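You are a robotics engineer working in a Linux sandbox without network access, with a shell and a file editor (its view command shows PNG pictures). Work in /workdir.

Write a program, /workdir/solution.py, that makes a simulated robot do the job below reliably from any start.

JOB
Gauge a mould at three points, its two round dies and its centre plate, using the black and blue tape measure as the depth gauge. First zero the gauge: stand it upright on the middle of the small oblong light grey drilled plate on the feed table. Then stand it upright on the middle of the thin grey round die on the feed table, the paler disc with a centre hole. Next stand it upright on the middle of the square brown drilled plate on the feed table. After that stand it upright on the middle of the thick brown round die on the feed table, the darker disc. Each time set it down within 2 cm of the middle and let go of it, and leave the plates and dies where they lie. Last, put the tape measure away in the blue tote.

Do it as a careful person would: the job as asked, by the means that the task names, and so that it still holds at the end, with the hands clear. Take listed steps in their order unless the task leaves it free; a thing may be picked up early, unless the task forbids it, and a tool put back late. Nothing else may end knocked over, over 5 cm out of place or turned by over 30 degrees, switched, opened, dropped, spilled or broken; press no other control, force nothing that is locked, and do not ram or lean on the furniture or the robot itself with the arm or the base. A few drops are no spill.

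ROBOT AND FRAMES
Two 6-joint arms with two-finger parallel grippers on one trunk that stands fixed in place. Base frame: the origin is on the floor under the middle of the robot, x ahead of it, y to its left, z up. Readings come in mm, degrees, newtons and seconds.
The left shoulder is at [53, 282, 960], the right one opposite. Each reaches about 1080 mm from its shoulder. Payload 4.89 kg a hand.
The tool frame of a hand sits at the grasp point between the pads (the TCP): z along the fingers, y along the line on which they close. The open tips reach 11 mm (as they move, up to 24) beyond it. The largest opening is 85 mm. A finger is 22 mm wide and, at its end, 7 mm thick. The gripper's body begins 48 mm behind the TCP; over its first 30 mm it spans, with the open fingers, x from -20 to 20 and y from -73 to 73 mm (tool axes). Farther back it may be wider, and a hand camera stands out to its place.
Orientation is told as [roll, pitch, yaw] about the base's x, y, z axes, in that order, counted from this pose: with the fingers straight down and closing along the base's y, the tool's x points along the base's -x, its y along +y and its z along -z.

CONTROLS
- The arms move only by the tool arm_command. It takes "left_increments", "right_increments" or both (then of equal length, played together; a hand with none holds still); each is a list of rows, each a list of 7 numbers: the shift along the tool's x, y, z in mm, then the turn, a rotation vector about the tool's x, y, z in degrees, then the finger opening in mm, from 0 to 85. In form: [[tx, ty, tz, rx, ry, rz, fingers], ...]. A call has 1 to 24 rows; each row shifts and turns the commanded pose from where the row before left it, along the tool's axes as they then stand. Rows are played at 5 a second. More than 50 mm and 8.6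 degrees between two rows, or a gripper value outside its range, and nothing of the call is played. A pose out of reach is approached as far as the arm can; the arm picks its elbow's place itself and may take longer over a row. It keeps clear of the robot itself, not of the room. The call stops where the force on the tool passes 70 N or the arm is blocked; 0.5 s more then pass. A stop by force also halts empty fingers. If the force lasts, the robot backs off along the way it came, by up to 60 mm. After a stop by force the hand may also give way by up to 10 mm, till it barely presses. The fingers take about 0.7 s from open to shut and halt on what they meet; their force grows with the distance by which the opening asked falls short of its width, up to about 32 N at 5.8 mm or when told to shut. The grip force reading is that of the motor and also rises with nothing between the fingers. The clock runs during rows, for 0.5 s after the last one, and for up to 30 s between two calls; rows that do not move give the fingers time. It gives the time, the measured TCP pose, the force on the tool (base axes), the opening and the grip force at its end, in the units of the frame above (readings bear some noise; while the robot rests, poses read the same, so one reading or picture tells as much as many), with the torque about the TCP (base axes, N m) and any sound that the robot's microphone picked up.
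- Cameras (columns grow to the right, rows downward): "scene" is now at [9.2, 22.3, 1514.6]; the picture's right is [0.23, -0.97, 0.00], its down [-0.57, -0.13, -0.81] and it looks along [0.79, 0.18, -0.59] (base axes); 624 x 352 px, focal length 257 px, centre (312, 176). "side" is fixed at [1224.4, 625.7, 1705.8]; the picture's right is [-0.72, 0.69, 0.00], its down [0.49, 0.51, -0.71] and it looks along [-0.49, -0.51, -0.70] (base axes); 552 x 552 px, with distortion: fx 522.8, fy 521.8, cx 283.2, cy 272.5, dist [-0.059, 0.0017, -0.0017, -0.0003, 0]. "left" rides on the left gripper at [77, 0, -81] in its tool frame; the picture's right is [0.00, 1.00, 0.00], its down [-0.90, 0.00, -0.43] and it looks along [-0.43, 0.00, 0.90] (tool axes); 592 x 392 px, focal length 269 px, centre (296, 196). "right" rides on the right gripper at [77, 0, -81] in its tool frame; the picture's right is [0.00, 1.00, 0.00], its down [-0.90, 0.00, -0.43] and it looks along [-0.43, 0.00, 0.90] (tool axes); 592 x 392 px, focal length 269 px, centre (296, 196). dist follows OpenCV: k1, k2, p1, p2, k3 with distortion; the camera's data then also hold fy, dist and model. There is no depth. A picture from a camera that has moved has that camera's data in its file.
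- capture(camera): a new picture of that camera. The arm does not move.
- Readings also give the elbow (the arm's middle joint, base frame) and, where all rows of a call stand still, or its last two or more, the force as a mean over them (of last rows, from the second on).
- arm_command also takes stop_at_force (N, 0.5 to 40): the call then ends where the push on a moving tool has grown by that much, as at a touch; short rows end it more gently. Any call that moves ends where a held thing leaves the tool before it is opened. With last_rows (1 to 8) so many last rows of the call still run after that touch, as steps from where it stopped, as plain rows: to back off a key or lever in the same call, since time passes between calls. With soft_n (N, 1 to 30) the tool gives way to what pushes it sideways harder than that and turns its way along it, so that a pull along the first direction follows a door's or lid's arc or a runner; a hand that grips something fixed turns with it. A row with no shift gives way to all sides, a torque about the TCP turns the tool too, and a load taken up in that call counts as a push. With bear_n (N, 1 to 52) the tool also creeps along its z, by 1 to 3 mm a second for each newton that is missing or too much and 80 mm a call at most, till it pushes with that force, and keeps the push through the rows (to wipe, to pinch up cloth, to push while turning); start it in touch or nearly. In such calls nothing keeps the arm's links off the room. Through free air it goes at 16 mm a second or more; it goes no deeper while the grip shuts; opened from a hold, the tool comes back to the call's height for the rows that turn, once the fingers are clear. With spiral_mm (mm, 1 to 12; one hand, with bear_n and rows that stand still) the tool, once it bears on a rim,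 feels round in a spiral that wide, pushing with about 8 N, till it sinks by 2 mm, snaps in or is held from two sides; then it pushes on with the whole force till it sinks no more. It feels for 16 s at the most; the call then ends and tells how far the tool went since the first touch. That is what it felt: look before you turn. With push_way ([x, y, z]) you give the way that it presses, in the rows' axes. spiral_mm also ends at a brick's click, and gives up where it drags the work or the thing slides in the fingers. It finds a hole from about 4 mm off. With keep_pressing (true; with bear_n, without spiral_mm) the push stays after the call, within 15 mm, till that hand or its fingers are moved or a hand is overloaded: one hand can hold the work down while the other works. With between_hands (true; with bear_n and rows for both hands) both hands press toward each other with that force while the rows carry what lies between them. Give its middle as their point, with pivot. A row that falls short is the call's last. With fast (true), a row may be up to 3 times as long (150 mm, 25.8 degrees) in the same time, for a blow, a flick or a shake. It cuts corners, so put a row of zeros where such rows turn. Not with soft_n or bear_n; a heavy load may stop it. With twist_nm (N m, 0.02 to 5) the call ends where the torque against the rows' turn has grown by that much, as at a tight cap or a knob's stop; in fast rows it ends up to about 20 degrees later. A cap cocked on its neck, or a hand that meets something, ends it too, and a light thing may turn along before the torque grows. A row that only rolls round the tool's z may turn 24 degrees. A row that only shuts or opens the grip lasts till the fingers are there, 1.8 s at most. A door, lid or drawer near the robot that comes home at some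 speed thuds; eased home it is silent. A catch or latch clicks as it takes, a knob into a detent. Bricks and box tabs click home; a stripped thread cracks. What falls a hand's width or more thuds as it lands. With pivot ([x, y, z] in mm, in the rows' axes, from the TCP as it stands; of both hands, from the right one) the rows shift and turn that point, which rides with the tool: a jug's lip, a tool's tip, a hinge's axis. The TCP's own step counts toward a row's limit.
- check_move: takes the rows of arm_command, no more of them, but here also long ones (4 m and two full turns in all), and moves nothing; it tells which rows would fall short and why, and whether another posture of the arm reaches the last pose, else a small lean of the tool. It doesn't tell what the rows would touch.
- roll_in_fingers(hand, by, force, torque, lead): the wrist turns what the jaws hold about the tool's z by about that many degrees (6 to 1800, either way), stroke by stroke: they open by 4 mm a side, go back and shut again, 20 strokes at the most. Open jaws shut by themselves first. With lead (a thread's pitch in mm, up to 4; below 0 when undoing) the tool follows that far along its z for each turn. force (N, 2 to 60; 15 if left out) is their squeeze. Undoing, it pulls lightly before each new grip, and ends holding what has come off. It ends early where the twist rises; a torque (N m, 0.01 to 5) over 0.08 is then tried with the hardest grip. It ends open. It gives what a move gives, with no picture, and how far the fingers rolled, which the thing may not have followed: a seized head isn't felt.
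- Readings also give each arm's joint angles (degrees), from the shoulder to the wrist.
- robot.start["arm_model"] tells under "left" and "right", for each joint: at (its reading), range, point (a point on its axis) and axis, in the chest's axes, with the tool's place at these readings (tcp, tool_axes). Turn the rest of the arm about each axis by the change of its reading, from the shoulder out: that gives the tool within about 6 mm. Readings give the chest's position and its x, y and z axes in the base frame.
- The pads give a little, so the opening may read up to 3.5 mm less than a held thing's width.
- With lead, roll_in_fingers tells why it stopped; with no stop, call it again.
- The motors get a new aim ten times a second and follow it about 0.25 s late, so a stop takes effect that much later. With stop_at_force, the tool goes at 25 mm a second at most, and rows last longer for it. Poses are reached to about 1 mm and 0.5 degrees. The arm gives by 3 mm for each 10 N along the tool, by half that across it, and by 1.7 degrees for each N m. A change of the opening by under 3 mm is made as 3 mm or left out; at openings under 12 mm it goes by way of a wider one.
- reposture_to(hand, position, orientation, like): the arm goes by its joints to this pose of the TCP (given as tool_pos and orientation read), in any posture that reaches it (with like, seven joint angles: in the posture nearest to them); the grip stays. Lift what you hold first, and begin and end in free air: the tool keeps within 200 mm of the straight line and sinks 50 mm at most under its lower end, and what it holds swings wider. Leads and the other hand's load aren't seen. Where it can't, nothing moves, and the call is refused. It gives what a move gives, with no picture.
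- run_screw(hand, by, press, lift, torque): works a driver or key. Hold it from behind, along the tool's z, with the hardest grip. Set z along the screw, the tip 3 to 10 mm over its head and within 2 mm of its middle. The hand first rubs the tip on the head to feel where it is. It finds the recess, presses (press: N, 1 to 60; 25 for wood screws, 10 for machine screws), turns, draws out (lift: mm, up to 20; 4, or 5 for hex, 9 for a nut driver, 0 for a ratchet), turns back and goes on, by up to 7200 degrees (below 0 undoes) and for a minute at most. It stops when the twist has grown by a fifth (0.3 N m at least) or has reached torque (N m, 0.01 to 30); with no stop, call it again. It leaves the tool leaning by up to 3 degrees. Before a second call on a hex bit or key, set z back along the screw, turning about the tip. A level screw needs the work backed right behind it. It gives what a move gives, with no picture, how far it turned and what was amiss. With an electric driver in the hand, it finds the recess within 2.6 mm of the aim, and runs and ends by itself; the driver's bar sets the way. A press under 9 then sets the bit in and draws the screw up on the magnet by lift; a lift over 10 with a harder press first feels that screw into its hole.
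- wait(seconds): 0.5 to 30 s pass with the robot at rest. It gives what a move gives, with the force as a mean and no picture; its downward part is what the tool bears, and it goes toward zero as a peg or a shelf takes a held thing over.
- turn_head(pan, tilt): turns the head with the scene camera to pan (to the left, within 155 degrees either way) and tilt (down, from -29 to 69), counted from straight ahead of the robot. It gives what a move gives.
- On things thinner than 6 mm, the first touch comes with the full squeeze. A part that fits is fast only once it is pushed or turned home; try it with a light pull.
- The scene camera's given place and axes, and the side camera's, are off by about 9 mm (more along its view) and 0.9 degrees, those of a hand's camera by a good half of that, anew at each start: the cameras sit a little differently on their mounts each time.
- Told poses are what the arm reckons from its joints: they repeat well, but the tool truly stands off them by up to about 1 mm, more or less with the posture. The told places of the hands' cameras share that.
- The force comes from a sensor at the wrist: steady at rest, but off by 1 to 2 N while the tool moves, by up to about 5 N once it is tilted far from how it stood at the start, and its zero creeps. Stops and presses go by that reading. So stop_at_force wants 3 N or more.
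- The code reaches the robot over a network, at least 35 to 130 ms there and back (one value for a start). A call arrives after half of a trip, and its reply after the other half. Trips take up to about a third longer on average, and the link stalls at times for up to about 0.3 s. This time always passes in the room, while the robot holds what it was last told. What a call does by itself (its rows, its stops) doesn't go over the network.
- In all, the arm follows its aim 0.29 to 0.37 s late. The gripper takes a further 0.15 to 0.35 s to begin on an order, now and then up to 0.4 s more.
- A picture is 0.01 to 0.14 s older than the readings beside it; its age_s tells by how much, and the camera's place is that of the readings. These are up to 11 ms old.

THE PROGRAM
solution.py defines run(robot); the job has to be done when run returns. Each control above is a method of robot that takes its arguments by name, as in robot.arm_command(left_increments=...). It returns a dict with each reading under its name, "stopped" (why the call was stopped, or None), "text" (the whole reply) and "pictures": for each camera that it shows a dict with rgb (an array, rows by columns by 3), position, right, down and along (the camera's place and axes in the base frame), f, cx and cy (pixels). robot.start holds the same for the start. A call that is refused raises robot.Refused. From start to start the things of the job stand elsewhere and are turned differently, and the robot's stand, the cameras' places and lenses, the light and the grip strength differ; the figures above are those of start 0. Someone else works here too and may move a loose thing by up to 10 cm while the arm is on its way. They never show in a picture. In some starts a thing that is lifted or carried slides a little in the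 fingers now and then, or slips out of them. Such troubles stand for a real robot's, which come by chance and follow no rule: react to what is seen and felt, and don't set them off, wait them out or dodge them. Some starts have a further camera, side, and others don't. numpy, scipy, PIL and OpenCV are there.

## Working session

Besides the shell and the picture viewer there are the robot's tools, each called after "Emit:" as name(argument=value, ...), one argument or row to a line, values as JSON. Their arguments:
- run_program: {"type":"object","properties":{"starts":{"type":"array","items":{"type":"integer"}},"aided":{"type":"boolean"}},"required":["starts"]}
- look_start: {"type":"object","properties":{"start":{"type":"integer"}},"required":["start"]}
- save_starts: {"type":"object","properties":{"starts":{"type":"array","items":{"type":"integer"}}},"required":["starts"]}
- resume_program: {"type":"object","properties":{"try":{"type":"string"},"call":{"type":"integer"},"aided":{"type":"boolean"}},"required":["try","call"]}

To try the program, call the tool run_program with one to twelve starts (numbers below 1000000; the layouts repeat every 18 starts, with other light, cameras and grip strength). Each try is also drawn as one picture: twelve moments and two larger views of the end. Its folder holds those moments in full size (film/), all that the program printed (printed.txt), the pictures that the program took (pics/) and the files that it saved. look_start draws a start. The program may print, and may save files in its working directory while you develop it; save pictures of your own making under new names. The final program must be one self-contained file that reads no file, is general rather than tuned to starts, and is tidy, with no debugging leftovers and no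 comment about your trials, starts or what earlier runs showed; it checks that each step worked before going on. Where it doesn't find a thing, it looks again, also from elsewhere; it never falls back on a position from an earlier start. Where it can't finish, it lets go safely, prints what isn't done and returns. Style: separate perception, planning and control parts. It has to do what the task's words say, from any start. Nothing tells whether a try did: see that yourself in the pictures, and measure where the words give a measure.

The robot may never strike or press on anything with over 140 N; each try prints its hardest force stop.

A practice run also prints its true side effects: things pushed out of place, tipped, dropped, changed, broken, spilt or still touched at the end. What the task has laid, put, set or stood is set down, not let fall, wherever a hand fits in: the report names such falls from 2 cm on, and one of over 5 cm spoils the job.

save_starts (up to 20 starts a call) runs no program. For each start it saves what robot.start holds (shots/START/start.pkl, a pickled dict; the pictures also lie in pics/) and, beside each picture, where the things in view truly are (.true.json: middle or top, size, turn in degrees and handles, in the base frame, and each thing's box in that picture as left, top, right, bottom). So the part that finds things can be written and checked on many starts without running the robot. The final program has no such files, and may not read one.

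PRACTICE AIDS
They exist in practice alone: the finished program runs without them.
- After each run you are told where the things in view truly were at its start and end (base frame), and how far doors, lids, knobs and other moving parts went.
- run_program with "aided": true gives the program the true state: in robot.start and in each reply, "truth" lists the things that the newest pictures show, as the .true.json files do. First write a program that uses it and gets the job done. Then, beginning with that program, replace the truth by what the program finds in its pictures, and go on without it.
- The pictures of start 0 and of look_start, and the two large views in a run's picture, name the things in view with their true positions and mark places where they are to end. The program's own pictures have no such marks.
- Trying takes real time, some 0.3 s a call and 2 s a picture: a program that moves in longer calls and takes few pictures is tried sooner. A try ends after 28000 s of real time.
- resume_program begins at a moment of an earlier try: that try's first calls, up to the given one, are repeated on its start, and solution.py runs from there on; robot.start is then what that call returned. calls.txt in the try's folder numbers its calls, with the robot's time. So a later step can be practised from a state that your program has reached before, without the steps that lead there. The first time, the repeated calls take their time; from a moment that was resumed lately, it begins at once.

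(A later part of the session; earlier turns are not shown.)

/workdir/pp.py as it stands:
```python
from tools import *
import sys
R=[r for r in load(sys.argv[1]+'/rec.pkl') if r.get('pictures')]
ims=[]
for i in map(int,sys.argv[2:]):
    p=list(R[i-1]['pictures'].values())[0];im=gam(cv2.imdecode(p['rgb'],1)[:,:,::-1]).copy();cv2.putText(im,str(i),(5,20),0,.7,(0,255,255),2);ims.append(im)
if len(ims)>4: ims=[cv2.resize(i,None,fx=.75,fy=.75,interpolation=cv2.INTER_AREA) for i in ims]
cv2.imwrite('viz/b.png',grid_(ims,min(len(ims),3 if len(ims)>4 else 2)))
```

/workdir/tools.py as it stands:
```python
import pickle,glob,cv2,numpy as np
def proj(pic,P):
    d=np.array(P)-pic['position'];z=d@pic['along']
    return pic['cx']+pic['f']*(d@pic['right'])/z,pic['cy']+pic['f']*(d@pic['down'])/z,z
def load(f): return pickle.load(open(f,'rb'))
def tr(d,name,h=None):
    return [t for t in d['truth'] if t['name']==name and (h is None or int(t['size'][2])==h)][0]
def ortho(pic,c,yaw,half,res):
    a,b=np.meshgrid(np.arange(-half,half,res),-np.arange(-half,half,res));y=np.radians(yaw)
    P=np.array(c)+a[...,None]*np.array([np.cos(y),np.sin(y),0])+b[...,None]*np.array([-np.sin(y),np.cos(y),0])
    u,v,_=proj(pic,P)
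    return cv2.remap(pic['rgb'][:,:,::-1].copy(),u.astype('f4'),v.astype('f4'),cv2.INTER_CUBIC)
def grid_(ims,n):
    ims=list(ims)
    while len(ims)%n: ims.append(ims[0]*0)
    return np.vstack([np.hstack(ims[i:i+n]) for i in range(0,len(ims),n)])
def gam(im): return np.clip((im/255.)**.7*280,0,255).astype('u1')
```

View /workdir/viz/a.png

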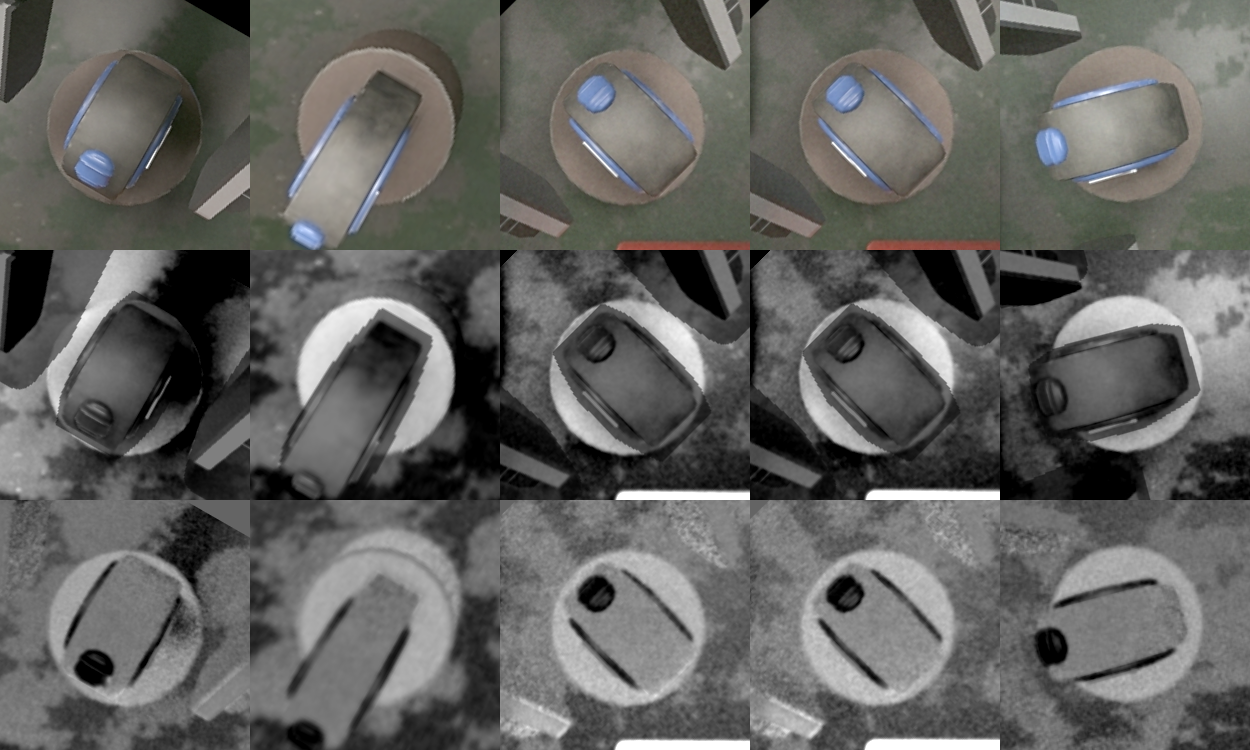

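Emit:
run_program(
  starts=[3,4,5,6,8,9,10,11],
  aided=true,
)

```text
start 3: the program ran to its end; ended at 203 s after 99 calls; force stops 0; side effects: none; picture: runs/008_start3/film.png
truly, at the start (base frame, mm): tape measure middle [683.0, -43.0, 813.0], turned -90.0 degrees; drilled plate middle [634.0, -191.0, 789.0], turned -17.0 degrees; round die middle [799.0, -295.0, 794.0], turned 93.0 degrees; drilled plate middle [924.0, -142.0, 789.0], turned -11.0 degrees; round die middle [780.0, 29.0, 800.0], turned 9.0 degrees; dispatch tote middle [793.0, 273.0, 840.0], turned -80.0 degrees
truly, at the end (base frame, mm): tape measure middle [771.0, 268.0, 817.0], turned -135.0 degrees; drilled plate middle [634.0, -191.0, 789.0], turned -17.0 degrees; round die middle [799.0, -295.0, 794.0], turned 93.0 degrees; drilled plate middle [924.0, -142.0, 789.0], turned -11.0 degrees; round die middle [780.0, 29.0, 800.0], turned 9.0 degrees; dispatch tote middle [793.0, 273.0, 840.0], turned -80.0 degrees
truly, parts that move: bench scale tare button slides from 0 (shut) to 2 (open) mm: -0 at the start, -0 to -0 on the way, -0 at the end; emergency stop knob slides from 0 (shut) to 8 (open) mm: 0 at the start, 0 to 0 on the way, 0 at the end; start button slides from 0 (shut) to 5 (open) mm: -0 at the start, -0 to -0 on the way, -0 at the end; stop button slides from 0 (shut) to 5 (open) mm: -0 at the start, -0 to -0 on the way, -0 at the end; mode selector turns from 0 (shut) to 60 (open) degrees: 0 at the start, 0 to 0 on the way, 0 at the end; counter reset button slides from 0 (shut) to 5 (open) mm: -0 at the start, -0 to -0 on the way, -0 at the end
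end 202.9 s 29 pictures; steps done 5

start 4: the program ran to its end; ended at 196 s after 97 calls; force stops 0; side effects: none; picture: runs/008_start4/film.png
truly, at the start (base frame, mm): tape measure middle [710.0, -121.0, 813.0], turned -90.0 degrees; drilled plate middle [632.0, -264.0, 789.0], turned 131.0 degrees; round die middle [906.0, -291.0, 794.0], turned 29.0 degrees; drilled plate middle [840.0, -140.0, 789.0], turned -90.0 degrees; round die middle [843.0, 36.0, 800.0], turned -74.0 degrees; dispatch tote middle [652.0, 297.0, 840.0], turned -58.0 degrees; emergency stop knob middle [835.0, -420.0, 869.0], slid to 0.0 (shut 0.0, open 8.0); start button middle [820.0, -485.0, 852.0], slid to -0.0 (shut 0.0, open 5.0); stop button middle [820.0, -535.0, 852.0], slid to -0.0 (shut 0.0, open 5.0); lid middle [930.0, 405.0, 990.0], turned -90.0 degrees
truly, at the end (base frame, mm): tape measure middle [671.0, 310.0, 817.0], turned 15.0 degrees; drilled plate middle [632.0, -264.0, 789.0], turned 131.0 degrees; round die middle [906.0, -291.0, 794.0], turned 29.0 degrees; drilled plate middle [840.0, -140.0, 789.0], turned -90.0 degrees; round die middle [843.0, 36.0, 800.0], turned -74.0 degrees; dispatch tote middle [652.0, 297.0, 840.0], turned -58.0 degrees
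truly, parts that move: emergency stop knob slides from 0 (shut) to 8 (open) mm: 0 at the start, 0 to 0 on the way, 0 at the end; start button slides from 0 (shut) to 5 (open) mm: -0 at the start, -0 to -0 on the way, -0 at the end; stop button slides from 0 (shut) to 5 (open) mm: -0 at the start, -0 to -0 on the way, -0 at the end; bench scale tare button slides from 0 (shut) to 2 (open) mm: -0 at the start, -0 to -0 on the way, -0 at the end; mode selector turns from 0 (shut) to 60 (open) degrees: 0 at the start, 0 to 0 on the way, 0 at the end
end 196.3 s 29 pictures; steps done 5

start 5: the program ran to its end; ended at 217 s after 102 calls; force stops 0; side effects: none; picture: runs/008_start5/film.png
truly, at the start (base frame, mm): tape measure middle [734.0, -64.0, 813.0], turned -90.0 degrees; drilled plate middle [603.0, -207.0, 789.0], turned 177.0 degrees; round die middle [856.0, -309.0, 794.0], turned -20.0 degrees; drilled plate middle [840.0, -140.0, 789.0], turned -90.0 degrees; round die middle [843.0, 19.0, 800.0], turned -114.0 degrees; dispatch tote middle [726.0, 208.0, 840.0], turned -178.0 degrees; emergency stop knob middle [835.0, -420.0, 869.0], slid to 0.0 (shut 0.0, open 8.0); start button middle [820.0, -485.0, 852.0], slid to -0.0 (shut 0.0, open 5.0); stop button middle [820.0, -535.0, 852.0], slid to -0.0 (shut 0.0, open 5.0)
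truly, at the end (base frame, mm): tape measure middle [726.0, 230.0, 817.0], turned 75.0 degrees; drilled plate middle [603.0, -207.0, 789.0], turned 177.0 degrees; round die middle [856.0, -309.0, 794.0], turned -20.0 degrees; drilled plate middle [840.0, -140.0, 789.0], turned -90.0 degrees; round die middle [843.0, 19.0, 800.0], turned -114.0 degrees; dispatch tote middle [726.0, 208.0, 840.0], turned -178.0 degrees
truly, parts that move: emergency stop knob slides from 0 (shut) to 8 (open) mm: 0 at the start, 0 to 0 on the way, 0 at the end; start button slides from 0 (shut) to 5 (open) mm: -0 at the start, -0 to -0 on the way, -0 at the end; stop button slides from 0 (shut) to 5 (open) mm: -0 at the start, -0 to -0 on the way, -0 at the end; bench scale tare button slides from 0 (shut) to 2 (open) mm: -0 at the start, -0 to -0 on the way, -0 at the end; mode selector turns from 0 (shut) to 60 (open) degrees: 0 at the start, 0 to 0 on the way, 0 at the end
end 216.9 s 29 pictures; steps done 5

start 6: the program ran to its end; ended at 84 s after 35 calls; force stops 0; side effects: none; picture: runs/008_start6/film.png
truly, at the start (base frame, mm): tape measure middle [625.0, 100.0, 813.0], turned -90.0 degrees; drilled plate middle [577.0, -130.0, 789.0], turned -132.0 degrees; round die middle [834.0, -201.0, 794.0], turned 138.0 degrees; drilled plate middle [840.0, -40.0, 789.0], turned -90.0 degrees; round die middle [831.0, 117.0, 800.0], turned -175.0 degrees; dispatch tote middle [675.0, 387.0, 840.0], turned 74.0 degrees; emergency stop knob middle [835.0, -320.0, 869.0], slid to 0.0 (shut 0.0, open 8.0)
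truly, at the end (base frame, mm): tape measure middle [625.0, 100.0, 813.0], turned -90.0 degrees; drilled plate middle [577.0, -130.0, 789.0], turned -132.0 degrees; round die middle [834.0, -201.0, 794.0], turned 138.0 degrees; drilled plate middle [840.0, -40.0, 789.0], turned -90.0 degrees; round die middle [831.0, 117.0, 800.0], turned -175.0 degrees; dispatch tote middle [675.0, 387.0, 840.0], turned 74.0 degrees
truly, parts that move: emergency stop knob slides from 0 (shut) to 8 (open) mm: 0 at the start, 0 to 0 on the way, 0 at the end; bench scale tare button slides from 0 (shut) to 2 (open) mm: -0 at the start, -0 to -0 on the way, -0 at the end; start button slides from 0 (shut) to 5 (open) mm: -0 at the start, -0 to -0 on the way, -0 at the end; stop button slides from 0 (shut) to 5 (open) mm: -0 at the start, -0 to -0 on the way, -0 at the end; mode selector turns from 0 (shut) to 60 (open) degrees: 0 at the start, 0 to 0 on the way, 0 at the end
Stopping: the blue tote can't be found. Not done: light grey plate, thin grey die, square brown plate, thick brown die, blue tote.
end 84.0 s 14 pictures; steps done 0

start 8: the program ran to its end; ended at 223 s after 103 calls; force stops 0; side effects: none; picture: runs/008_start8/film.png
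truly, at the start (base frame, mm): tape measure middle [751.0, 26.0, 813.0], turned -90.0 degrees; drilled plate middle [644.0, -189.0, 789.0], turned -88.0 degrees; round die middle [787.0, -258.0, 794.0], turned -160.0 degrees; drilled plate middle [890.0, -90.0, 789.0], turned -90.0 degrees; round die middle [904.0, 92.0, 800.0], turned 97.0 degrees; dispatch tote middle [679.0, 388.0, 840.0], turned -7.0 degrees
truly, at the end (base frame, mm): tape measure middle [678.0, 365.0, 817.0], turned -60.0 degrees; drilled plate middle [644.0, -189.0, 789.0], turned -88.0 degrees; round die middle [787.0, -258.0, 794.0], turned -160.0 degrees; drilled plate middle [890.0, -90.0, 789.0], turned -90.0 degrees; round die middle [904.0, 92.0, 800.0], turned 97.0 degrees; dispatch tote middle [679.0, 388.0, 840.0], turned -7.0 degrees
truly, parts that move: emergency stop knob slides from 0 (shut) to 8 (open) mm: 0 at the start, 0 to 0 on the way, 0 at the end; start button slides from 0 (shut) to 5 (open) mm: -0 at the start, -0 to -0 on the way, -0 at the end; stop button slides from 0 (shut) to 5 (open) mm: -0 at the start, -0 to -0 on the way, -0 at the end; bench scale tare button slides from 0 (shut) to 2 (open) mm: -0 at the start, -0 to -0 on the way, -0 at the end; mode selector turns from 0 (shut) to 60 (open) degrees: 0 at the start, 0 to 0 on the way, 0 at the end; counter reset button slides from 0 (shut) to 5 (open) mm: -0 at the start, -0 to -0 on the way, -0 at the end
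end 223.1 s 29 pictures; steps done 5

start 9: the program ran to its end; ended at 205 s after 98 calls; force stops 0; side effects: none; picture: runs/008_start9/film.png
truly, at the start (base frame, mm): tape measure middle [715.0, -52.0, 813.0], turned -90.0 degrees; drilled plate middle [637.0, -197.0, 789.0], turned -135.0 degrees; round die middle [859.0, -305.0, 794.0], turned -161.0 degrees; drilled plate middle [851.0, -132.0, 789.0], turned -113.0 degrees; round die middle [829.0, 23.0, 800.0], turned -172.0 degrees; dispatch tote middle [676.0, 262.0, 840.0], turned -82.0 degrees
truly, at the end (base frame, mm): tape measure middle [698.0, 263.0, 817.0], turned -30.0 degrees; drilled plate middle [637.0, -197.0, 789.0], turned -135.0 degrees; round die middle [859.0, -305.0, 794.0], turned -161.0 degrees; drilled plate middle [851.0, -132.0, 789.0], turned -113.0 degrees; round die middle [829.0, 23.0, 800.0], turned -172.0 degrees; dispatch tote middle [676.0, 262.0, 840.0], turned -82.0 degrees
truly, parts that move: bench scale tare button slides from 0 (shut) to 2 (open) mm: -0 at the start, -0 to -0 on the way, -0 at the end; emergency stop knob slides from 0 (shut) to 8 (open) mm: 0 at the start, 0 to 0 on the way, 0 at the end; start button slides from 0 (shut) to 5 (open) mm: -0 at the start, -0 to -0 on the way, -0 at the end; stop button slides from 0 (shut) to 5 (open) mm: -0 at the start, -0 to -0 on the way, -0 at the end; mode selector turns from 0 (shut) to 60 (open) degrees: 0 at the start, 0 to 0 on the way, 0 at the end
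end 205.1 s 29 pictures; steps done 5

start 10: the program ran to its end; ended at 207 s after 99 calls; force stops 0; side effects: none; picture: runs/008_start10/film.png
truly, at the start (base frame, mm): tape measure middle [726.0, -53.0, 813.0], turned -90.0 degrees; drilled plate middle [753.0, -212.0, 789.0], turned 84.0 degrees; round die middle [968.0, -242.0, 794.0], turned 52.0 degrees; drilled plate middle [890.0, -90.0, 789.0], turned -90.0 degrees; round die middle [858.0, 57.0, 800.0], turned -176.0 degrees; dispatch tote middle [729.0, 271.0, 840.0], turned 176.0 degrees
truly, at the end (base frame, mm): tape measure middle [733.0, 295.0, 817.0], turned -120.0 degrees; drilled plate middle [753.0, -212.0, 789.0], turned 84.0 degrees; round die middle [968.0, -242.0, 794.0], turned 52.0 degrees; drilled plate middle [890.0, -90.0, 789.0], turned -90.0 degrees; round die middle [858.0, 57.0, 800.0], turned -176.0 degrees; dispatch tote middle [729.0, 271.0, 840.0], turned 176.0 degrees
truly, parts that move: emergency stop knob slides from 0 (shut) to 8 (open) mm: 0 at the start, 0 to 0 on the way, 0 at the end; start button slides from 0 (shut) to 5 (open) mm: -0 at the start, -0 to -0 on the way, -0 at the end; stop button slides from 0 (shut) to 5 (open) mm: -0 at the start, -0 to -0 on the way, -0 at the end; mode selector turns from 0 (shut) to 60 (open) degrees: 0 at the start, 0 to 0 on the way, 0 at the end; counter reset button slides from 0 (shut) to 5 (open) mm: -0 at the start, -0 to -0 on the way, -0 at the end; bench scale tare button slides from 0 (shut) to 2 (open) mm: -0 at the start, -0 to -0 on the way, -0 at the end
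end 206.8 s 29 pictures; steps done 5

start 11: the program ran to its end; ended at 200 s after 98 calls; force stops 0; side effects: none; picture: runs/008_start11/film.png
truly, at the start (base frame, mm): tape measure middle [709.0, -124.0, 813.0], turned -90.0 degrees; drilled plate middle [592.0, -246.0, 789.0], turned -95.0 degrees; round die middle [810.0, -311.0, 794.0], turned -118.0 degrees; drilled plate middle [823.0, -143.0, 789.0], turned -90.0 degrees; round die middle [846.0, 20.0, 800.0], turned -168.0 degrees; dispatch tote middle [640.0, 300.0, 840.0], turned -92.0 degrees
truly, at the end (base frame, mm): tape measure middle [663.0, 297.0, 817.0], turned -45.0 degrees; drilled plate middle [592.0, -246.0, 789.0], turned -95.0 degrees; round die middle [810.0, -311.0, 794.0], turned -118.0 degrees; drilled plate middle [823.0, -143.0, 789.0], turned -90.0 degrees; round die middle [846.0, 20.0, 800.0], turned -168.0 degrees; dispatch tote middle [640.0, 300.0, 840.0], turned -92.0 degrees
truly, parts that move: bench scale tare button slides from 0 (shut) to 2 (open) mm: -0 at the start, -0 to -0 on the way, -0 at the end; emergency stop knob slides from 0 (shut) to 8 (open) mm: 0 at the start, 0 to 0 on the way, 0 at the end; start button slides from 0 (shut) to 5 (open) mm: -0 at the start, -0 to -0 on the way, -0 at the end; stop button slides from 0 (shut) to 5 (open) mm: -0 at the start, -0 to -0 on the way, -0 at the end; mode selector turns from 0 (shut) to 60 (open) degrees: 0 at the start, 0 to 0 on the way, 0 at the end
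end 200.4 s 29 pictures; steps done 5
```

```bash
cd /workdir && cat runs/008_start6/log.txt | cut -c1-250; python pp.py runs/008_start6 1 2 3 7 8 9 10 11 12; grep -h "stop " runs/008_start*/log.txt | awk '{print $7}' | sort | uniq -c
```

```text
  31.1 c15 p6 survey 779.5 front 535.0 {'right': [2.6, -3.3, 1.4, -0.1, 0.1, 0.0], 'left': [-2.3, -4.4, -2.1, -0.1, 0.2, -0.2]} {'light': [0.0, -0.8], 'thin': [-0.2, -0.7], 'square': [-0.1, -0.7], 'thick': [-0.4, -1.0]}
  40.8 c17 p7   look right {'light': [0.0, -0.8], 'thin': [0.2, -0.7], 'square': [0.2, -0.9], 'thick': [-0.1, -1.6]}
  45.8 c19 p8   look right {'light': [0.3, -1.6], 'thin': [0.0, -0.8], 'square': [0.2, -0.7], 'thick': [-0.1, -0.6]}
  50.2 c21 p9   look right {'light': [0.8, -1.0], 'thin': [0.2, -0.8], 'square': [-0.8, -1.2], 'thick': [-0.3, -0.9]}
  55.0 c23 p10   look right {'light': [1.0, -0.4], 'thin': [0.9, -0.4], 'square': [0.7, -0.7], 'thick': [-0.3, -0.9]}
  58.4 c25 p11   look right {'light': [0.5, -0.4], 'thin': [0.0, -0.6]}
  63.3 c27 p12   look right {'light': [0.8, -1.3]}
  68.5 c29 p13   look right {'light': [0.1, -0.8], 'thin': [0.3, -0.9], 'square': [0.5, -2.9]}
  73.7 c31 p14   look right {'light': [-0.5, -1.4], 'thin': [0.0, -1.1], 'square': [0.2, -0.6], 'thick': [-0.2, -0.4]}
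  73.7 c31 p14 PRINT Stopping: the blue tote can't be found. Not done: light grey plate, thin grey die, square brown plate, thick brown die, blue tote.
     35 row
```

View /workdir/viz/b.png

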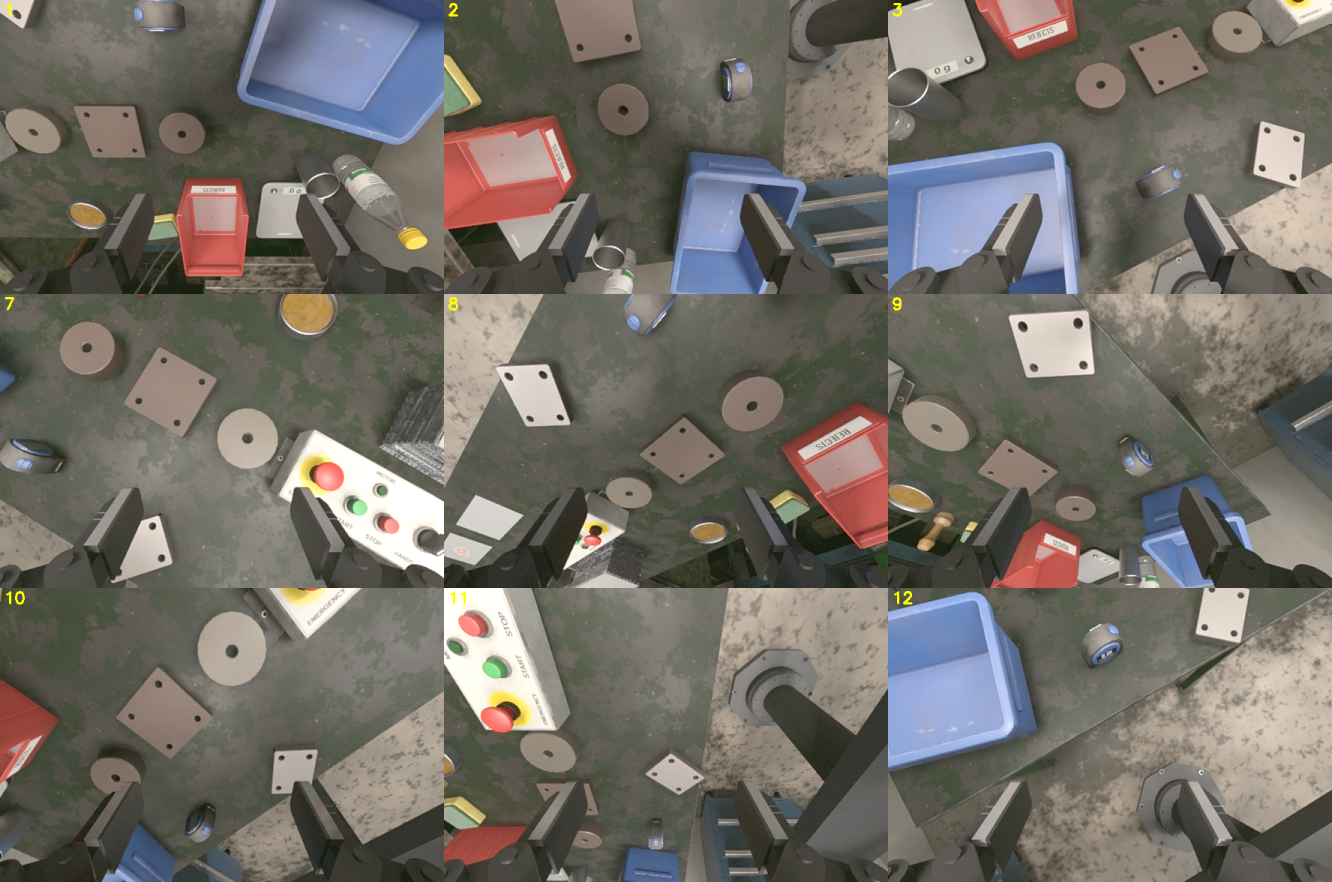

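```bash
cd /workdir && wc -l src/*.py && cat src/a_models.py src/b_view.py
```

```text
  209 src/a_models.py
  248 src/b_view.py
  139 src/c_tape.py
  153 src/d_world.py
   50 src/dev.py
  287 src/e_plan.py
   95 src/f_control.py
  271 src/g_job.py
 1452 total
"""Gauge a mould with a tape measure: stand it on four parts in turn, then put it in the tote.

The file has five parts: shapes, perception, planning, control and the job itself.
Lengths are in mm, angles in degrees, places in the robot's base frame.
"""
from collections import namedtuple
from contextlib import suppress
from dataclasses import dataclass
from itertools import combinations, product

import cv2
import numpy as np
from scipy.ndimage import maximum_filter1d
from scipy.optimize import least_squares
from scipy.spatial.transform import Rotation

# ======================================================================================
# Shapes: the things of the job and the robot's hand
# ======================================================================================

UP = np.array([0.0, 0.0, 1.0])
SIDES = ("right", "left")
BENCH_HEIGHT = 780.0  # first guess at the table top; the cameras measure it


def level(angle):
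    """The level unit vector(s) at this angle from the base's x."""
    angle = np.radians(angle)
    return np.stack([np.cos(angle), np.sin(angle), np.zeros_like(angle)], -1)


def about_z(angle):
    cos, sin, _ = level(angle)
    return np.array([[cos, -sin, 0], [sin, cos, 0], [0, 0, 1]])


def bearing(vector):
    return np.degrees(np.arctan2(vector[..., 1], vector[..., 0]))


def wrap(angle, period=360.0):
    return (angle + period / 2) % period - period / 2


def ring(count):
    return level(np.arange(count) * 360.0 / count)[:, :2]


def grid(*ranges):
    """Every combination of the ranges' values, one to a row."""
    return np.stack(np.meshgrid(*ranges, indexing="ij"), -1).reshape(-1, len(ranges)).astype(float)


def unit(vectors):
    return vectors / np.linalg.norm(vectors, axis=-1, keepdims=True)


def apart(a, b):
    """The distance between places, seen from above."""
    return np.linalg.norm(a[..., :2] - b[..., :2], axis=-1)


@dataclass(frozen=True)
class Kind:
    """A thing whose top is a rounded rectangle (or a circle), maybe with holes."""
    name: str
    half: tuple      # half length and half width
    corner: float    # corner radius
    height: float
    holes: tuple     # (x, y, radius) of each hole
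    period: float    # the turn after which it looks the same; 0 for a disc
    tint: tuple      # weights on log red, green, blue that set it off from the table
    redness: tuple   # range of log(red / green) of its top, over the table's
    blueness: tuple  # range of its top's blueness, over the table's

    def outline(self):
        """Points along its edges and holes, their normals, and which lie on a hole."""
        inner = np.array(self.half) - self.corner
        points, normals = [], []
        for normal in ring(4 * max(1, round(self.corner / 4.5))) @ about_z(1.0)[:2, :2]:
            points.append(np.sign(normal) * inner + self.corner * normal)
            normals.append(normal)
        if self.corner < 6:
            points, normals = [], []
        for normal in ring(4).round():
            along = normal[::-1]
            length = abs(along @ inner)
            count = int(2 * length / max(7, length / 8))
            for step in np.linspace(-length, length, 2 * count + 1)[1::2]:
                points.append(normal * self.half + step * along)
                normals.append(normal)
        on_hole = [False] * len(points)
        for x, y, radius in self.holes:
            points.extend((x, y) + radius * ring(8))
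            normals.extend(-ring(8))
            on_hole += [True] * 8
        return np.array(points), np.array(normals), np.array(on_hole)


def corner_holes(x, y, radius):
    return tuple((i * x, j * y, radius) for i in (-1, 1) for j in (-1, 1))


GREY, BROWN, BLUE = (1.0, 0.0, 0.0), (2.2, -1.2, 0.0), (-0.6, 0.0, 1.3)
ZERO_PLATE = Kind("light grey plate", (42, 54), 4, 18, corner_holes(27.3, 38, 5.7), 180,
                  GREY, (-0.08, 0.17), (-0.15, 0.25))
THIN_DIE = Kind("thin grey die", (53, 53), 53, 27, ((0, 0, 8.3),), 0,
                GREY, (0.0, 0.155), (-0.2, 0.15))
CENTRE_PLATE = Kind("square brown plate", (61.5, 61.5), 4, 19, corner_holes(40.3, 43.3, 5.5), 180,
                    BROWN, (0.09, 0.35), (-0.25, 0.1))
THICK_DIE = Kind("thick brown die", (47.5, 47.5), 47.5, 39, ((0, 0, 8),), 0,
                 BROWN, (0.12, 0.35), (-0.25, 0.1))
TOTE = Kind("blue tote", (149, 99), 18, 120, (), 180, BLUE, (-0.9, -0.05), (0.35, 2.0))
GAUGE_POINTS = (ZERO_PLATE, THIN_DIE, CENTRE_PLATE, THICK_DIE)
KINDS = GAUGE_POINTS + (TOTE,)
TOTE_FLOOR, TOTE_WALL, TOTE_TAPER = 4.0, 14.0, 14.0


@dataclass
class Thing:
    """A plate, a die or the tote, as it lies on the table."""
    kind: Kind
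    centre: np.ndarray  # x, y
    yaw: float

    def to_world(self, points, z):
        flat = points @ about_z(self.yaw)[:2, :2].T + self.centre
        return np.column_stack([flat, np.full(len(flat), z)])

    def outside(self, points):
        """How far points lie outside its outline, seen from above (below 0 inside)."""
        local = np.abs((points[..., :2] - self.centre) @ about_z(self.yaw)[:2, :2])
        over = local - (np.array(self.kind.half) - self.kind.corner)
        return (np.linalg.norm(np.maximum(over, 0), axis=-1)
                + np.minimum(over.max(-1), 0) - self.kind.corner)

    def hull(self, table):
        rim, normals, on_hole = self.kind.outline()
        rim, normals = rim[~on_hole], normals[~on_hole]
        foot = rim - normals * (TOTE_WALL + TOTE_TAPER - 4) * (self.kind is TOTE)
        return np.vstack([self.to_world(rim, table + self.kind.height), self.to_world(foot, table)])


# The tape measure in its own frame: x towards the hook, y through the case, z up.
TAPE_HALF = np.array([36.0, 16.0, 33.5])
CASE_HALF = 15.1
BUTTON_WAY = np.array([0.673, 0.0, 0.740])


def tape_parts():
    """Convex pieces of the tape measure, as point sets: a dark case with a blue disc on each
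    face, a dark label on one disc, a dark clip on the other, and a blue button on its rim."""
    def extrude(profile, ys):
        return np.array([(x, y, z) for x, z in profile for y in ys])

    hub = np.array([-1.3, 1.8])
    case = np.vstack([hub + ring(24)[:13] * (36.6, 32.1), (-36, -33.5), (34, -33.5)])
    disc = hub + 26.7 * ring(24)
    out, along = BUTTON_WAY, np.cross(BUTTON_WAY, (0, 1, 0))
    button = [(hub[0], 9.1 * size * v, hub[1]) + out * rise + along * 11.4 * size * u
              for rise, size in ((34.5, 1.0), (37.7, 0.8), (40.1, 0.35)) for u, v in ring(10)]
    return {
        "case": extrude(case, (-CASE_HALF, CASE_HALF)),
        "front": extrude(disc, (-18.8, -CASE_HALF)),
        "back": extrude(disc, (18.8, CASE_HALF)),
        "label": extrude(hub + grid((-19.5, 19.5), (-11.7, 11.7)), (-18.8,)),
        "clip": extrude(hub + grid((-11, 11), (-20, 25)), (19.8, 20.8)),
        "button": np.array(button),
    }


TAPE_PARTS = tape_parts()
TAPE_HULL = np.vstack(list(TAPE_PARTS.values()))


@dataclass
class Tape:
    """The tape measure's pose: its middle, and its own axes as columns."""
    centre: np.ndarray
    axes: np.ndarray

    def to_world(self, points):
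        return points @ self.axes.T + self.centre

    def moved(self, change):
        """Shifted by change[:3] and turned about its middle by change[3:]."""
        turn = Rotation.from_rotvec(change[3:], degrees=True).as_matrix()
        return Tape(self.centre + change[:3], turn @ self.axes)

    @property
    def tilt(self):
        return np.degrees(np.arccos(np.clip(self.axes[2, 2], -1, 1)))

    @property
    def bottom(self):
        return self.centre[2] - np.abs(self.axes[2]) @ TAPE_HALF


def tip_reach(opening):
    """How far the finger tips stand beyond the TCP at this opening."""
    return np.sqrt(57.0 ** 2 - (opening / 2 - 5) ** 2) - 32.5


def finger_hull(opening):
    """Corner points of one finger with its linkage, in the tool frame."""
    tip, inner = tip_reach(opening), opening / 2
    return np.vstack([grid((-11, 11), (inner, inner + 9), (tip, tip - 38)),
                      grid((-15, 15), (inner, inner + 32), (tip - 45,)),
                      grid((-20, 20), (min(inner, 22), 74), (-70,))])


# ======================================================================================
# Perception
# ======================================================================================

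def corrected(position, axes, mount):
    """A camera's told place and axes, corrected by how it sits on its mount."""
    turn = Rotation.from_rotvec(mount[3:], degrees=True).as_matrix()
    return position + axes @ mount[:3], axes @ turn


def fill_hull(image, pixels, value):
    hull = cv2.convexHull(np.clip(pixels * 16, -1e6, 1e6).round().astype(np.int32))
    cv2.fillConvexPoly(image, hull, value, shift=4)


def grow(image, radius):
    """The largest value within radius of each pixel."""
    steps = np.arange(-int(radius), int(radius) + 1)
    return cv2.dilate(image, (np.hypot(steps, steps[:, None]) <= radius + 0.3).astype(np.uint8))


def sample(image, pixels, border=0.0):
    flat = pixels.reshape(-1, pixels.shape[-2], 2).astype(np.float32)
    values = cv2.remap(image, flat, None, cv2.INTER_LINEAR, borderValue=border)
    return values.reshape(pixels.shape[:-1])


class View:
    """One picture of a hand's camera, with its geometry and colour maps."""

    def __init__(self, picture, side, mount, tcp, tool_axes, opening):
        self.side, self.mount = side, mount
        self.told_position = np.array(picture["position"], float)
        told_axes = np.column_stack([picture[key] for key in ("right", "down", "along")])
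        self.told_axes = Rotation.from_matrix(told_axes).as_matrix()
        self.focal = picture["f"]
        self.middle = np.array([picture["cx"], picture["cy"]]) - 0.5
        self.refresh()

        rgb = np.asarray(picture["rgb"], np.float32)
        self.logs = np.log(cv2.GaussianBlur(rgb, (0, 0), 0.6) + 8)
        self.hand = np.zeros(rgb.shape[:2], np.uint8)
        for mirror in (1, -1):
            finger = (finger_hull(opening) * (1, mirror, 1)) @ tool_axes.T + tcp
            fill_hull(self.hand, self.project(finger), 1)
        self.hand = grow(self.hand, 12)

        red, green, blue = self.logs.transpose(2, 0, 1)
        redness, blueness = red - green, blue - (red + green) / 2
        dull = (np.abs(blueness + 0.1) < 0.25) & (green < np.log(100)) & (self.hand == 0)
        if dull.mean() < 0.1:  # little of the table shows: the black fingers serve as grey card
            dull |= self.hand > 0
        self.lightness = green - np.median(green[dull])
        self.redness = redness - np.clip(np.median(redness[dull]), -0.04, 0.05)
        self.blueness = blueness - np.median(blueness[dull])
        self.blue = np.clip((self.blueness - 0.15) / 0.25, 0, 1).astype(np.float32)

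    def refresh(self):
        self.position, self.axes = corrected(self.told_position, self.told_axes, self.mount)

    def depth(self, points):
        return (points - self.position) @ self.axes[:, 2]

    def project(self, points):
        local = (points - self.position) @ self.axes
        return local[..., :2] / np.maximum(local[..., 2:], 5) * self.focal + self.middle

    def sight_lines(self, pixels):
        """Directions through pixels, in the camera's own axes."""
        flat = (np.asarray(pixels, float) - self.middle) / self.focal
        return np.concatenate([flat, np.ones_like(flat[..., :1])], -1)

    def on_plane(self, pixels, z):
        rays = self.sight_lines(pixels) @ self.axes.T
        return self.position + rays * ((z - self.position[2]) / np.minimum(rays[..., 2:], -0.2))

    def silhouette(self, points, margin=0):
        """Mask of the convex hull of points, grown by margin mm."""
        mask = np.zeros_like(self.hand)
        depth = self.depth(points)
        if (depth > 30).sum() < 3:
            return mask
        fill_hull(mask, self.project(points[depth > 30]), 1)
        return grow(mask, min(margin * self.focal / max(depth.mean(), 30), 30) + 0.5) if margin else mask


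# ---- plates, dies and the tote: found by their outlines ------------------------------

Sighting = namedtuple("Sighting", "thing view pixels points normals match seen")


def is_sure(sighting):
    """Whether enough of the outline shows and fits to measure the thing's place by it."""
    return sighting is not None and sighting.seen > 0.42 and sighting.match > 0.75


def outline_candidates(view, kind, top, shade, clear, window, count=4, cell=3.0):
    """Slide the outline over a top view of the picture; return the best places."""
    points, normals, on_hole = kind.outline()
    pad = int(np.hypot(*kind.half) / cell) + 2
    low, high = window
    size = ((high - low) / cell).astype(int) + 1
    xs, ys = (low[i] + cell * np.arange(-pad, size[i] + pad) for i in (0, 1))
    pixels = view.project(grid(xs, ys, [top]).reshape(len(xs), len(ys), 3))
    flat = cv2.GaussianBlur(sample(shade, pixels), (0, 0), 0.7)
    visible = cv2.erode((sample(clear, pixels) > 0.99).astype(np.float32), np.ones((5, 5)))
    slope = np.stack(np.gradient(flat), -1)
    steepness = np.linalg.norm(slope, axis=-1) + 1e-6
    strength = np.clip((steepness - 0.025) / 0.07, 0, 1) * visible
    answers = [cv2.dilate((strength * np.maximum(-slope @ way / steepness, 0) ** 4).astype(np.float32),
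                          np.ones((2, 2))) - 0.45 * visible for way in ring(24)]
    weights = np.where(on_hole, 0.8, 1.0)
    best, best_yaw = np.full(size, -np.inf), np.zeros(size)
    for yaw in np.arange(0, kind.period or 1, 3 if kind is TOTE else 6):
        offsets = (points @ about_z(yaw)[:2, :2].T / cell).round().astype(int) + pad
        ways = ((bearing(normals) + yaw) / 15).round().astype(int) % 24
        score = np.zeros(size, np.float32)
        for (i, j), way, weight in zip(offsets, ways, weights):
            score += weight * answers[way][i:i + size[0], j:j + size[1]]
        best_yaw[score > best] = yaw
        best = np.maximum(best, score)
    found = []
    for _ in range(count):
        i, j = np.unravel_index(best.argmax(), best.shape)
        if best[i, j] < 0.03 * weights.sum():
            break
        found.append(Thing(kind, low + cell * np.array([i - 0.5, j - 0.5]), best_yaw[i, j]))
        best[max(i - 8, 0):i + 9, max(j - 8, 0):j + 9] = -np.inf
    return found


def trace_outline(view, thing, top, shade, clear):
    """Pull a roughly placed outline onto the picture's edges."""
    kind = thing.kind
    points, normals, on_hole = kind.outline()
    pixel = view.depth(np.append(thing.centre, top)) / view.focal
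    slack = 1.2 * pixel + (2.5 if kind is TOTE else 0.7)
    for reach in (7.0, 5.0, 3.5):
        steps = np.arange(-reach - 2 * pixel, reach + 2.1 * pixel, pixel / 2)
        world = thing.to_world(points, top)
        ways = normals @ about_z(thing.yaw)[:, :2].T
        pixels = view.project(world[:, None] + steps[:, None] * ways[:, None])
        visible = sample(clear, pixels).min(1) > 0.99
        profile = sample(shade, pixels)
        drop = np.maximum(profile[:, :-6] - profile[:, 6:], 0)
        places = steps[3:-3]
        peak = places[(drop * np.exp(-0.3 * (places / reach) ** 2)).argmax(1)]
        near = drop ** 3 * (np.abs(places - peak[:, None]) <= 1.1 * pixel) + 1e-12
        offset = (near * places).sum(1) / near.sum(1)
        sharp = visible & (drop.max(1) > 0.12)
        if sharp.sum() < 8:
            return None
        lever = (points[:, 0] * normals[:, 1] - points[:, 1] * normals[:, 0]) * np.pi / 180
        slopes = np.column_stack([ways[:, :2], lever * bool(kind.period)])
        change, miss = np.zeros(3), np.zeros(len(points))
        for _ in range(6):
            weighted = slopes * (sharp / (1 + (miss / slack) ** 2) ** 2)[:, None]
            change = np.linalg.solve(weighted.T @ slopes + 0.02 * np.eye(3), weighted.T @ offset)
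            miss = offset - slopes @ change
        thing = Thing(kind, thing.centre + change[:2], thing.yaw + change[2])
    good = sharp & (np.abs(miss) < slack)
    firm = np.linalg.eigvalsh(normals[good].T @ normals[good])[0] > 2
    holes_agree = (visible & on_hole).sum() < 6 or good[visible & on_hole].mean() > 0.45
    if not (firm and holes_agree):
        return None
    edges = view.project(world + offset[:, None] * ways)
    arms = thing.to_world(points, top)[:, :2] - thing.centre
    return Sighting(thing, view, edges[good], arms[good], ways[good, :2],
                    good.sum() / visible.sum(), good.mean())


def has_its_colour(view, thing, top, clear):
    points, normals, on_hole = thing.kind.outline()
    pixels = view.project(thing.to_world((points - 6 * normals)[~on_hole], top))[None]
    visible = sample(clear, pixels) > 0.99
    if visible.sum() < 4:
        return False
    return all(low < np.median(sample(colour, pixels)[visible]) < high for colour, (low, high)
               in ((view.redness, thing.kind.redness), (view.blueness, thing.kind.blueness)))


def find_thing(view, kind, table, covered, last=None):
    """The best sighting of this kind in a view, or None. Looks first where it last lay."""
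    top = table + kind.height
    shade = view.logs @ np.array(kind.tint, np.float32)
    clear = ((view.hand == 0) & (covered == 0)).astype(np.float32)

    def best_of(guesses, match, seen):
        if kind.period and kind.half[0] == kind.half[1]:
            guesses += [Thing(kind, guess.centre, guess.yaw + 90) for guess in guesses]
        traced = [trace_outline(view, guess, top, shade, clear) for guess in guesses]
        traced = [s for s in traced if s and s.match > match and s.seen > seen
                  and has_its_colour(view, s.thing, top, clear)]
        return max(traced, key=lambda s: s.match + s.seen, default=None)

    if last is None:
        rows, columns = clear.shape
        corners = view.on_plane([(0, 0), (columns, 0), (0, rows), (columns, rows)], top)[:, :2]
        window = (np.maximum(corners.min(0), (250, -700)), np.minimum(corners.max(0), (1200, 700)))
        if (window[0] >= window[1]).any():
            return None
        return best_of(outline_candidates(view, kind, top, shade, clear, window), 0.7, 0.5)
    if not view.silhouette(last.hull(table), 60).any():
        return None
    window = (last.centre - 130, last.centre + 130)
    return (best_of([last], 0.75, 0.2)
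            or best_of(outline_candidates(view, kind, top, shade, clear, window), 0.7, 0.3))


def calibrate(records, mounts, table):
    """Refine the cameras' mounts (in place) and the table's height from all sightings.

    records holds, for each thing and each place it has lain in, the list of its sightings.
    """
    sightings = [(i, s) for i, record in enumerate(records) for s in record]

    def column(value):
        return np.concatenate([np.repeat([value(i, s)], len(s.points), 0) for i, s in sightings])

    owner = column(lambda i, s: i)
    hand = column(lambda i, s: SIDES.index(s.view.side))
    position = column(lambda i, s: s.view.told_position)
    axes = column(lambda i, s: s.view.told_axes)
    height = column(lambda i, s: s.thing.kind.height)
    weight = column(lambda i, s: 0.15 if s.thing.kind is TOTE else 0.5)
    lines = np.vstack([s.view.sight_lines(s.pixels) for _, s in sightings])
    points = np.vstack([s.points for _, s in sightings])
    normals = np.vstack([s.normals for _, s in sightings])
    places = np.ravel([record[-1].thing.centre for record in records])
    prior = np.concatenate([np.zeros(12), [BENCH_HEIGHT], places])
    spread = np.concatenate([np.tile([3, 3, 3, 0.4, 0.4, 0.4], 2), [2], np.full(places.size, 100)])

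    def misses(values):
        mount, place = values[:12].reshape(2, 6), values[13:].reshape(-1, 2)[owner]
        turns = Rotation.from_rotvec(mount[:, 3:], degrees=True).as_matrix()
        rays = np.einsum("nij,nj->ni", axes, np.einsum("nij,nj->ni", turns[hand], lines))
        eyes = position + np.einsum("nij,nj->ni", axes, mount[hand, :3])
        hits = eyes + rays * ((values[12] + height - eyes[:, 2]) / rays[:, 2])[:, None]
        off = ((hits[:, :2] - place - points) * normals).sum(1) * weight
        return np.concatenate([off / (1 + off ** 2) ** 0.25, (values - prior) / spread])

    start = np.concatenate([*(mounts[side] for side in SIDES), [table], places])
    values = least_squares(misses, start, method="lm", xtol=1e-5, ftol=1e-4).x
    for side, mount in zip(SIDES, values[:12].reshape(2, 6)):
        mounts[side][:] = mount
    return values[12], values[13:].reshape(-1, 2)
```

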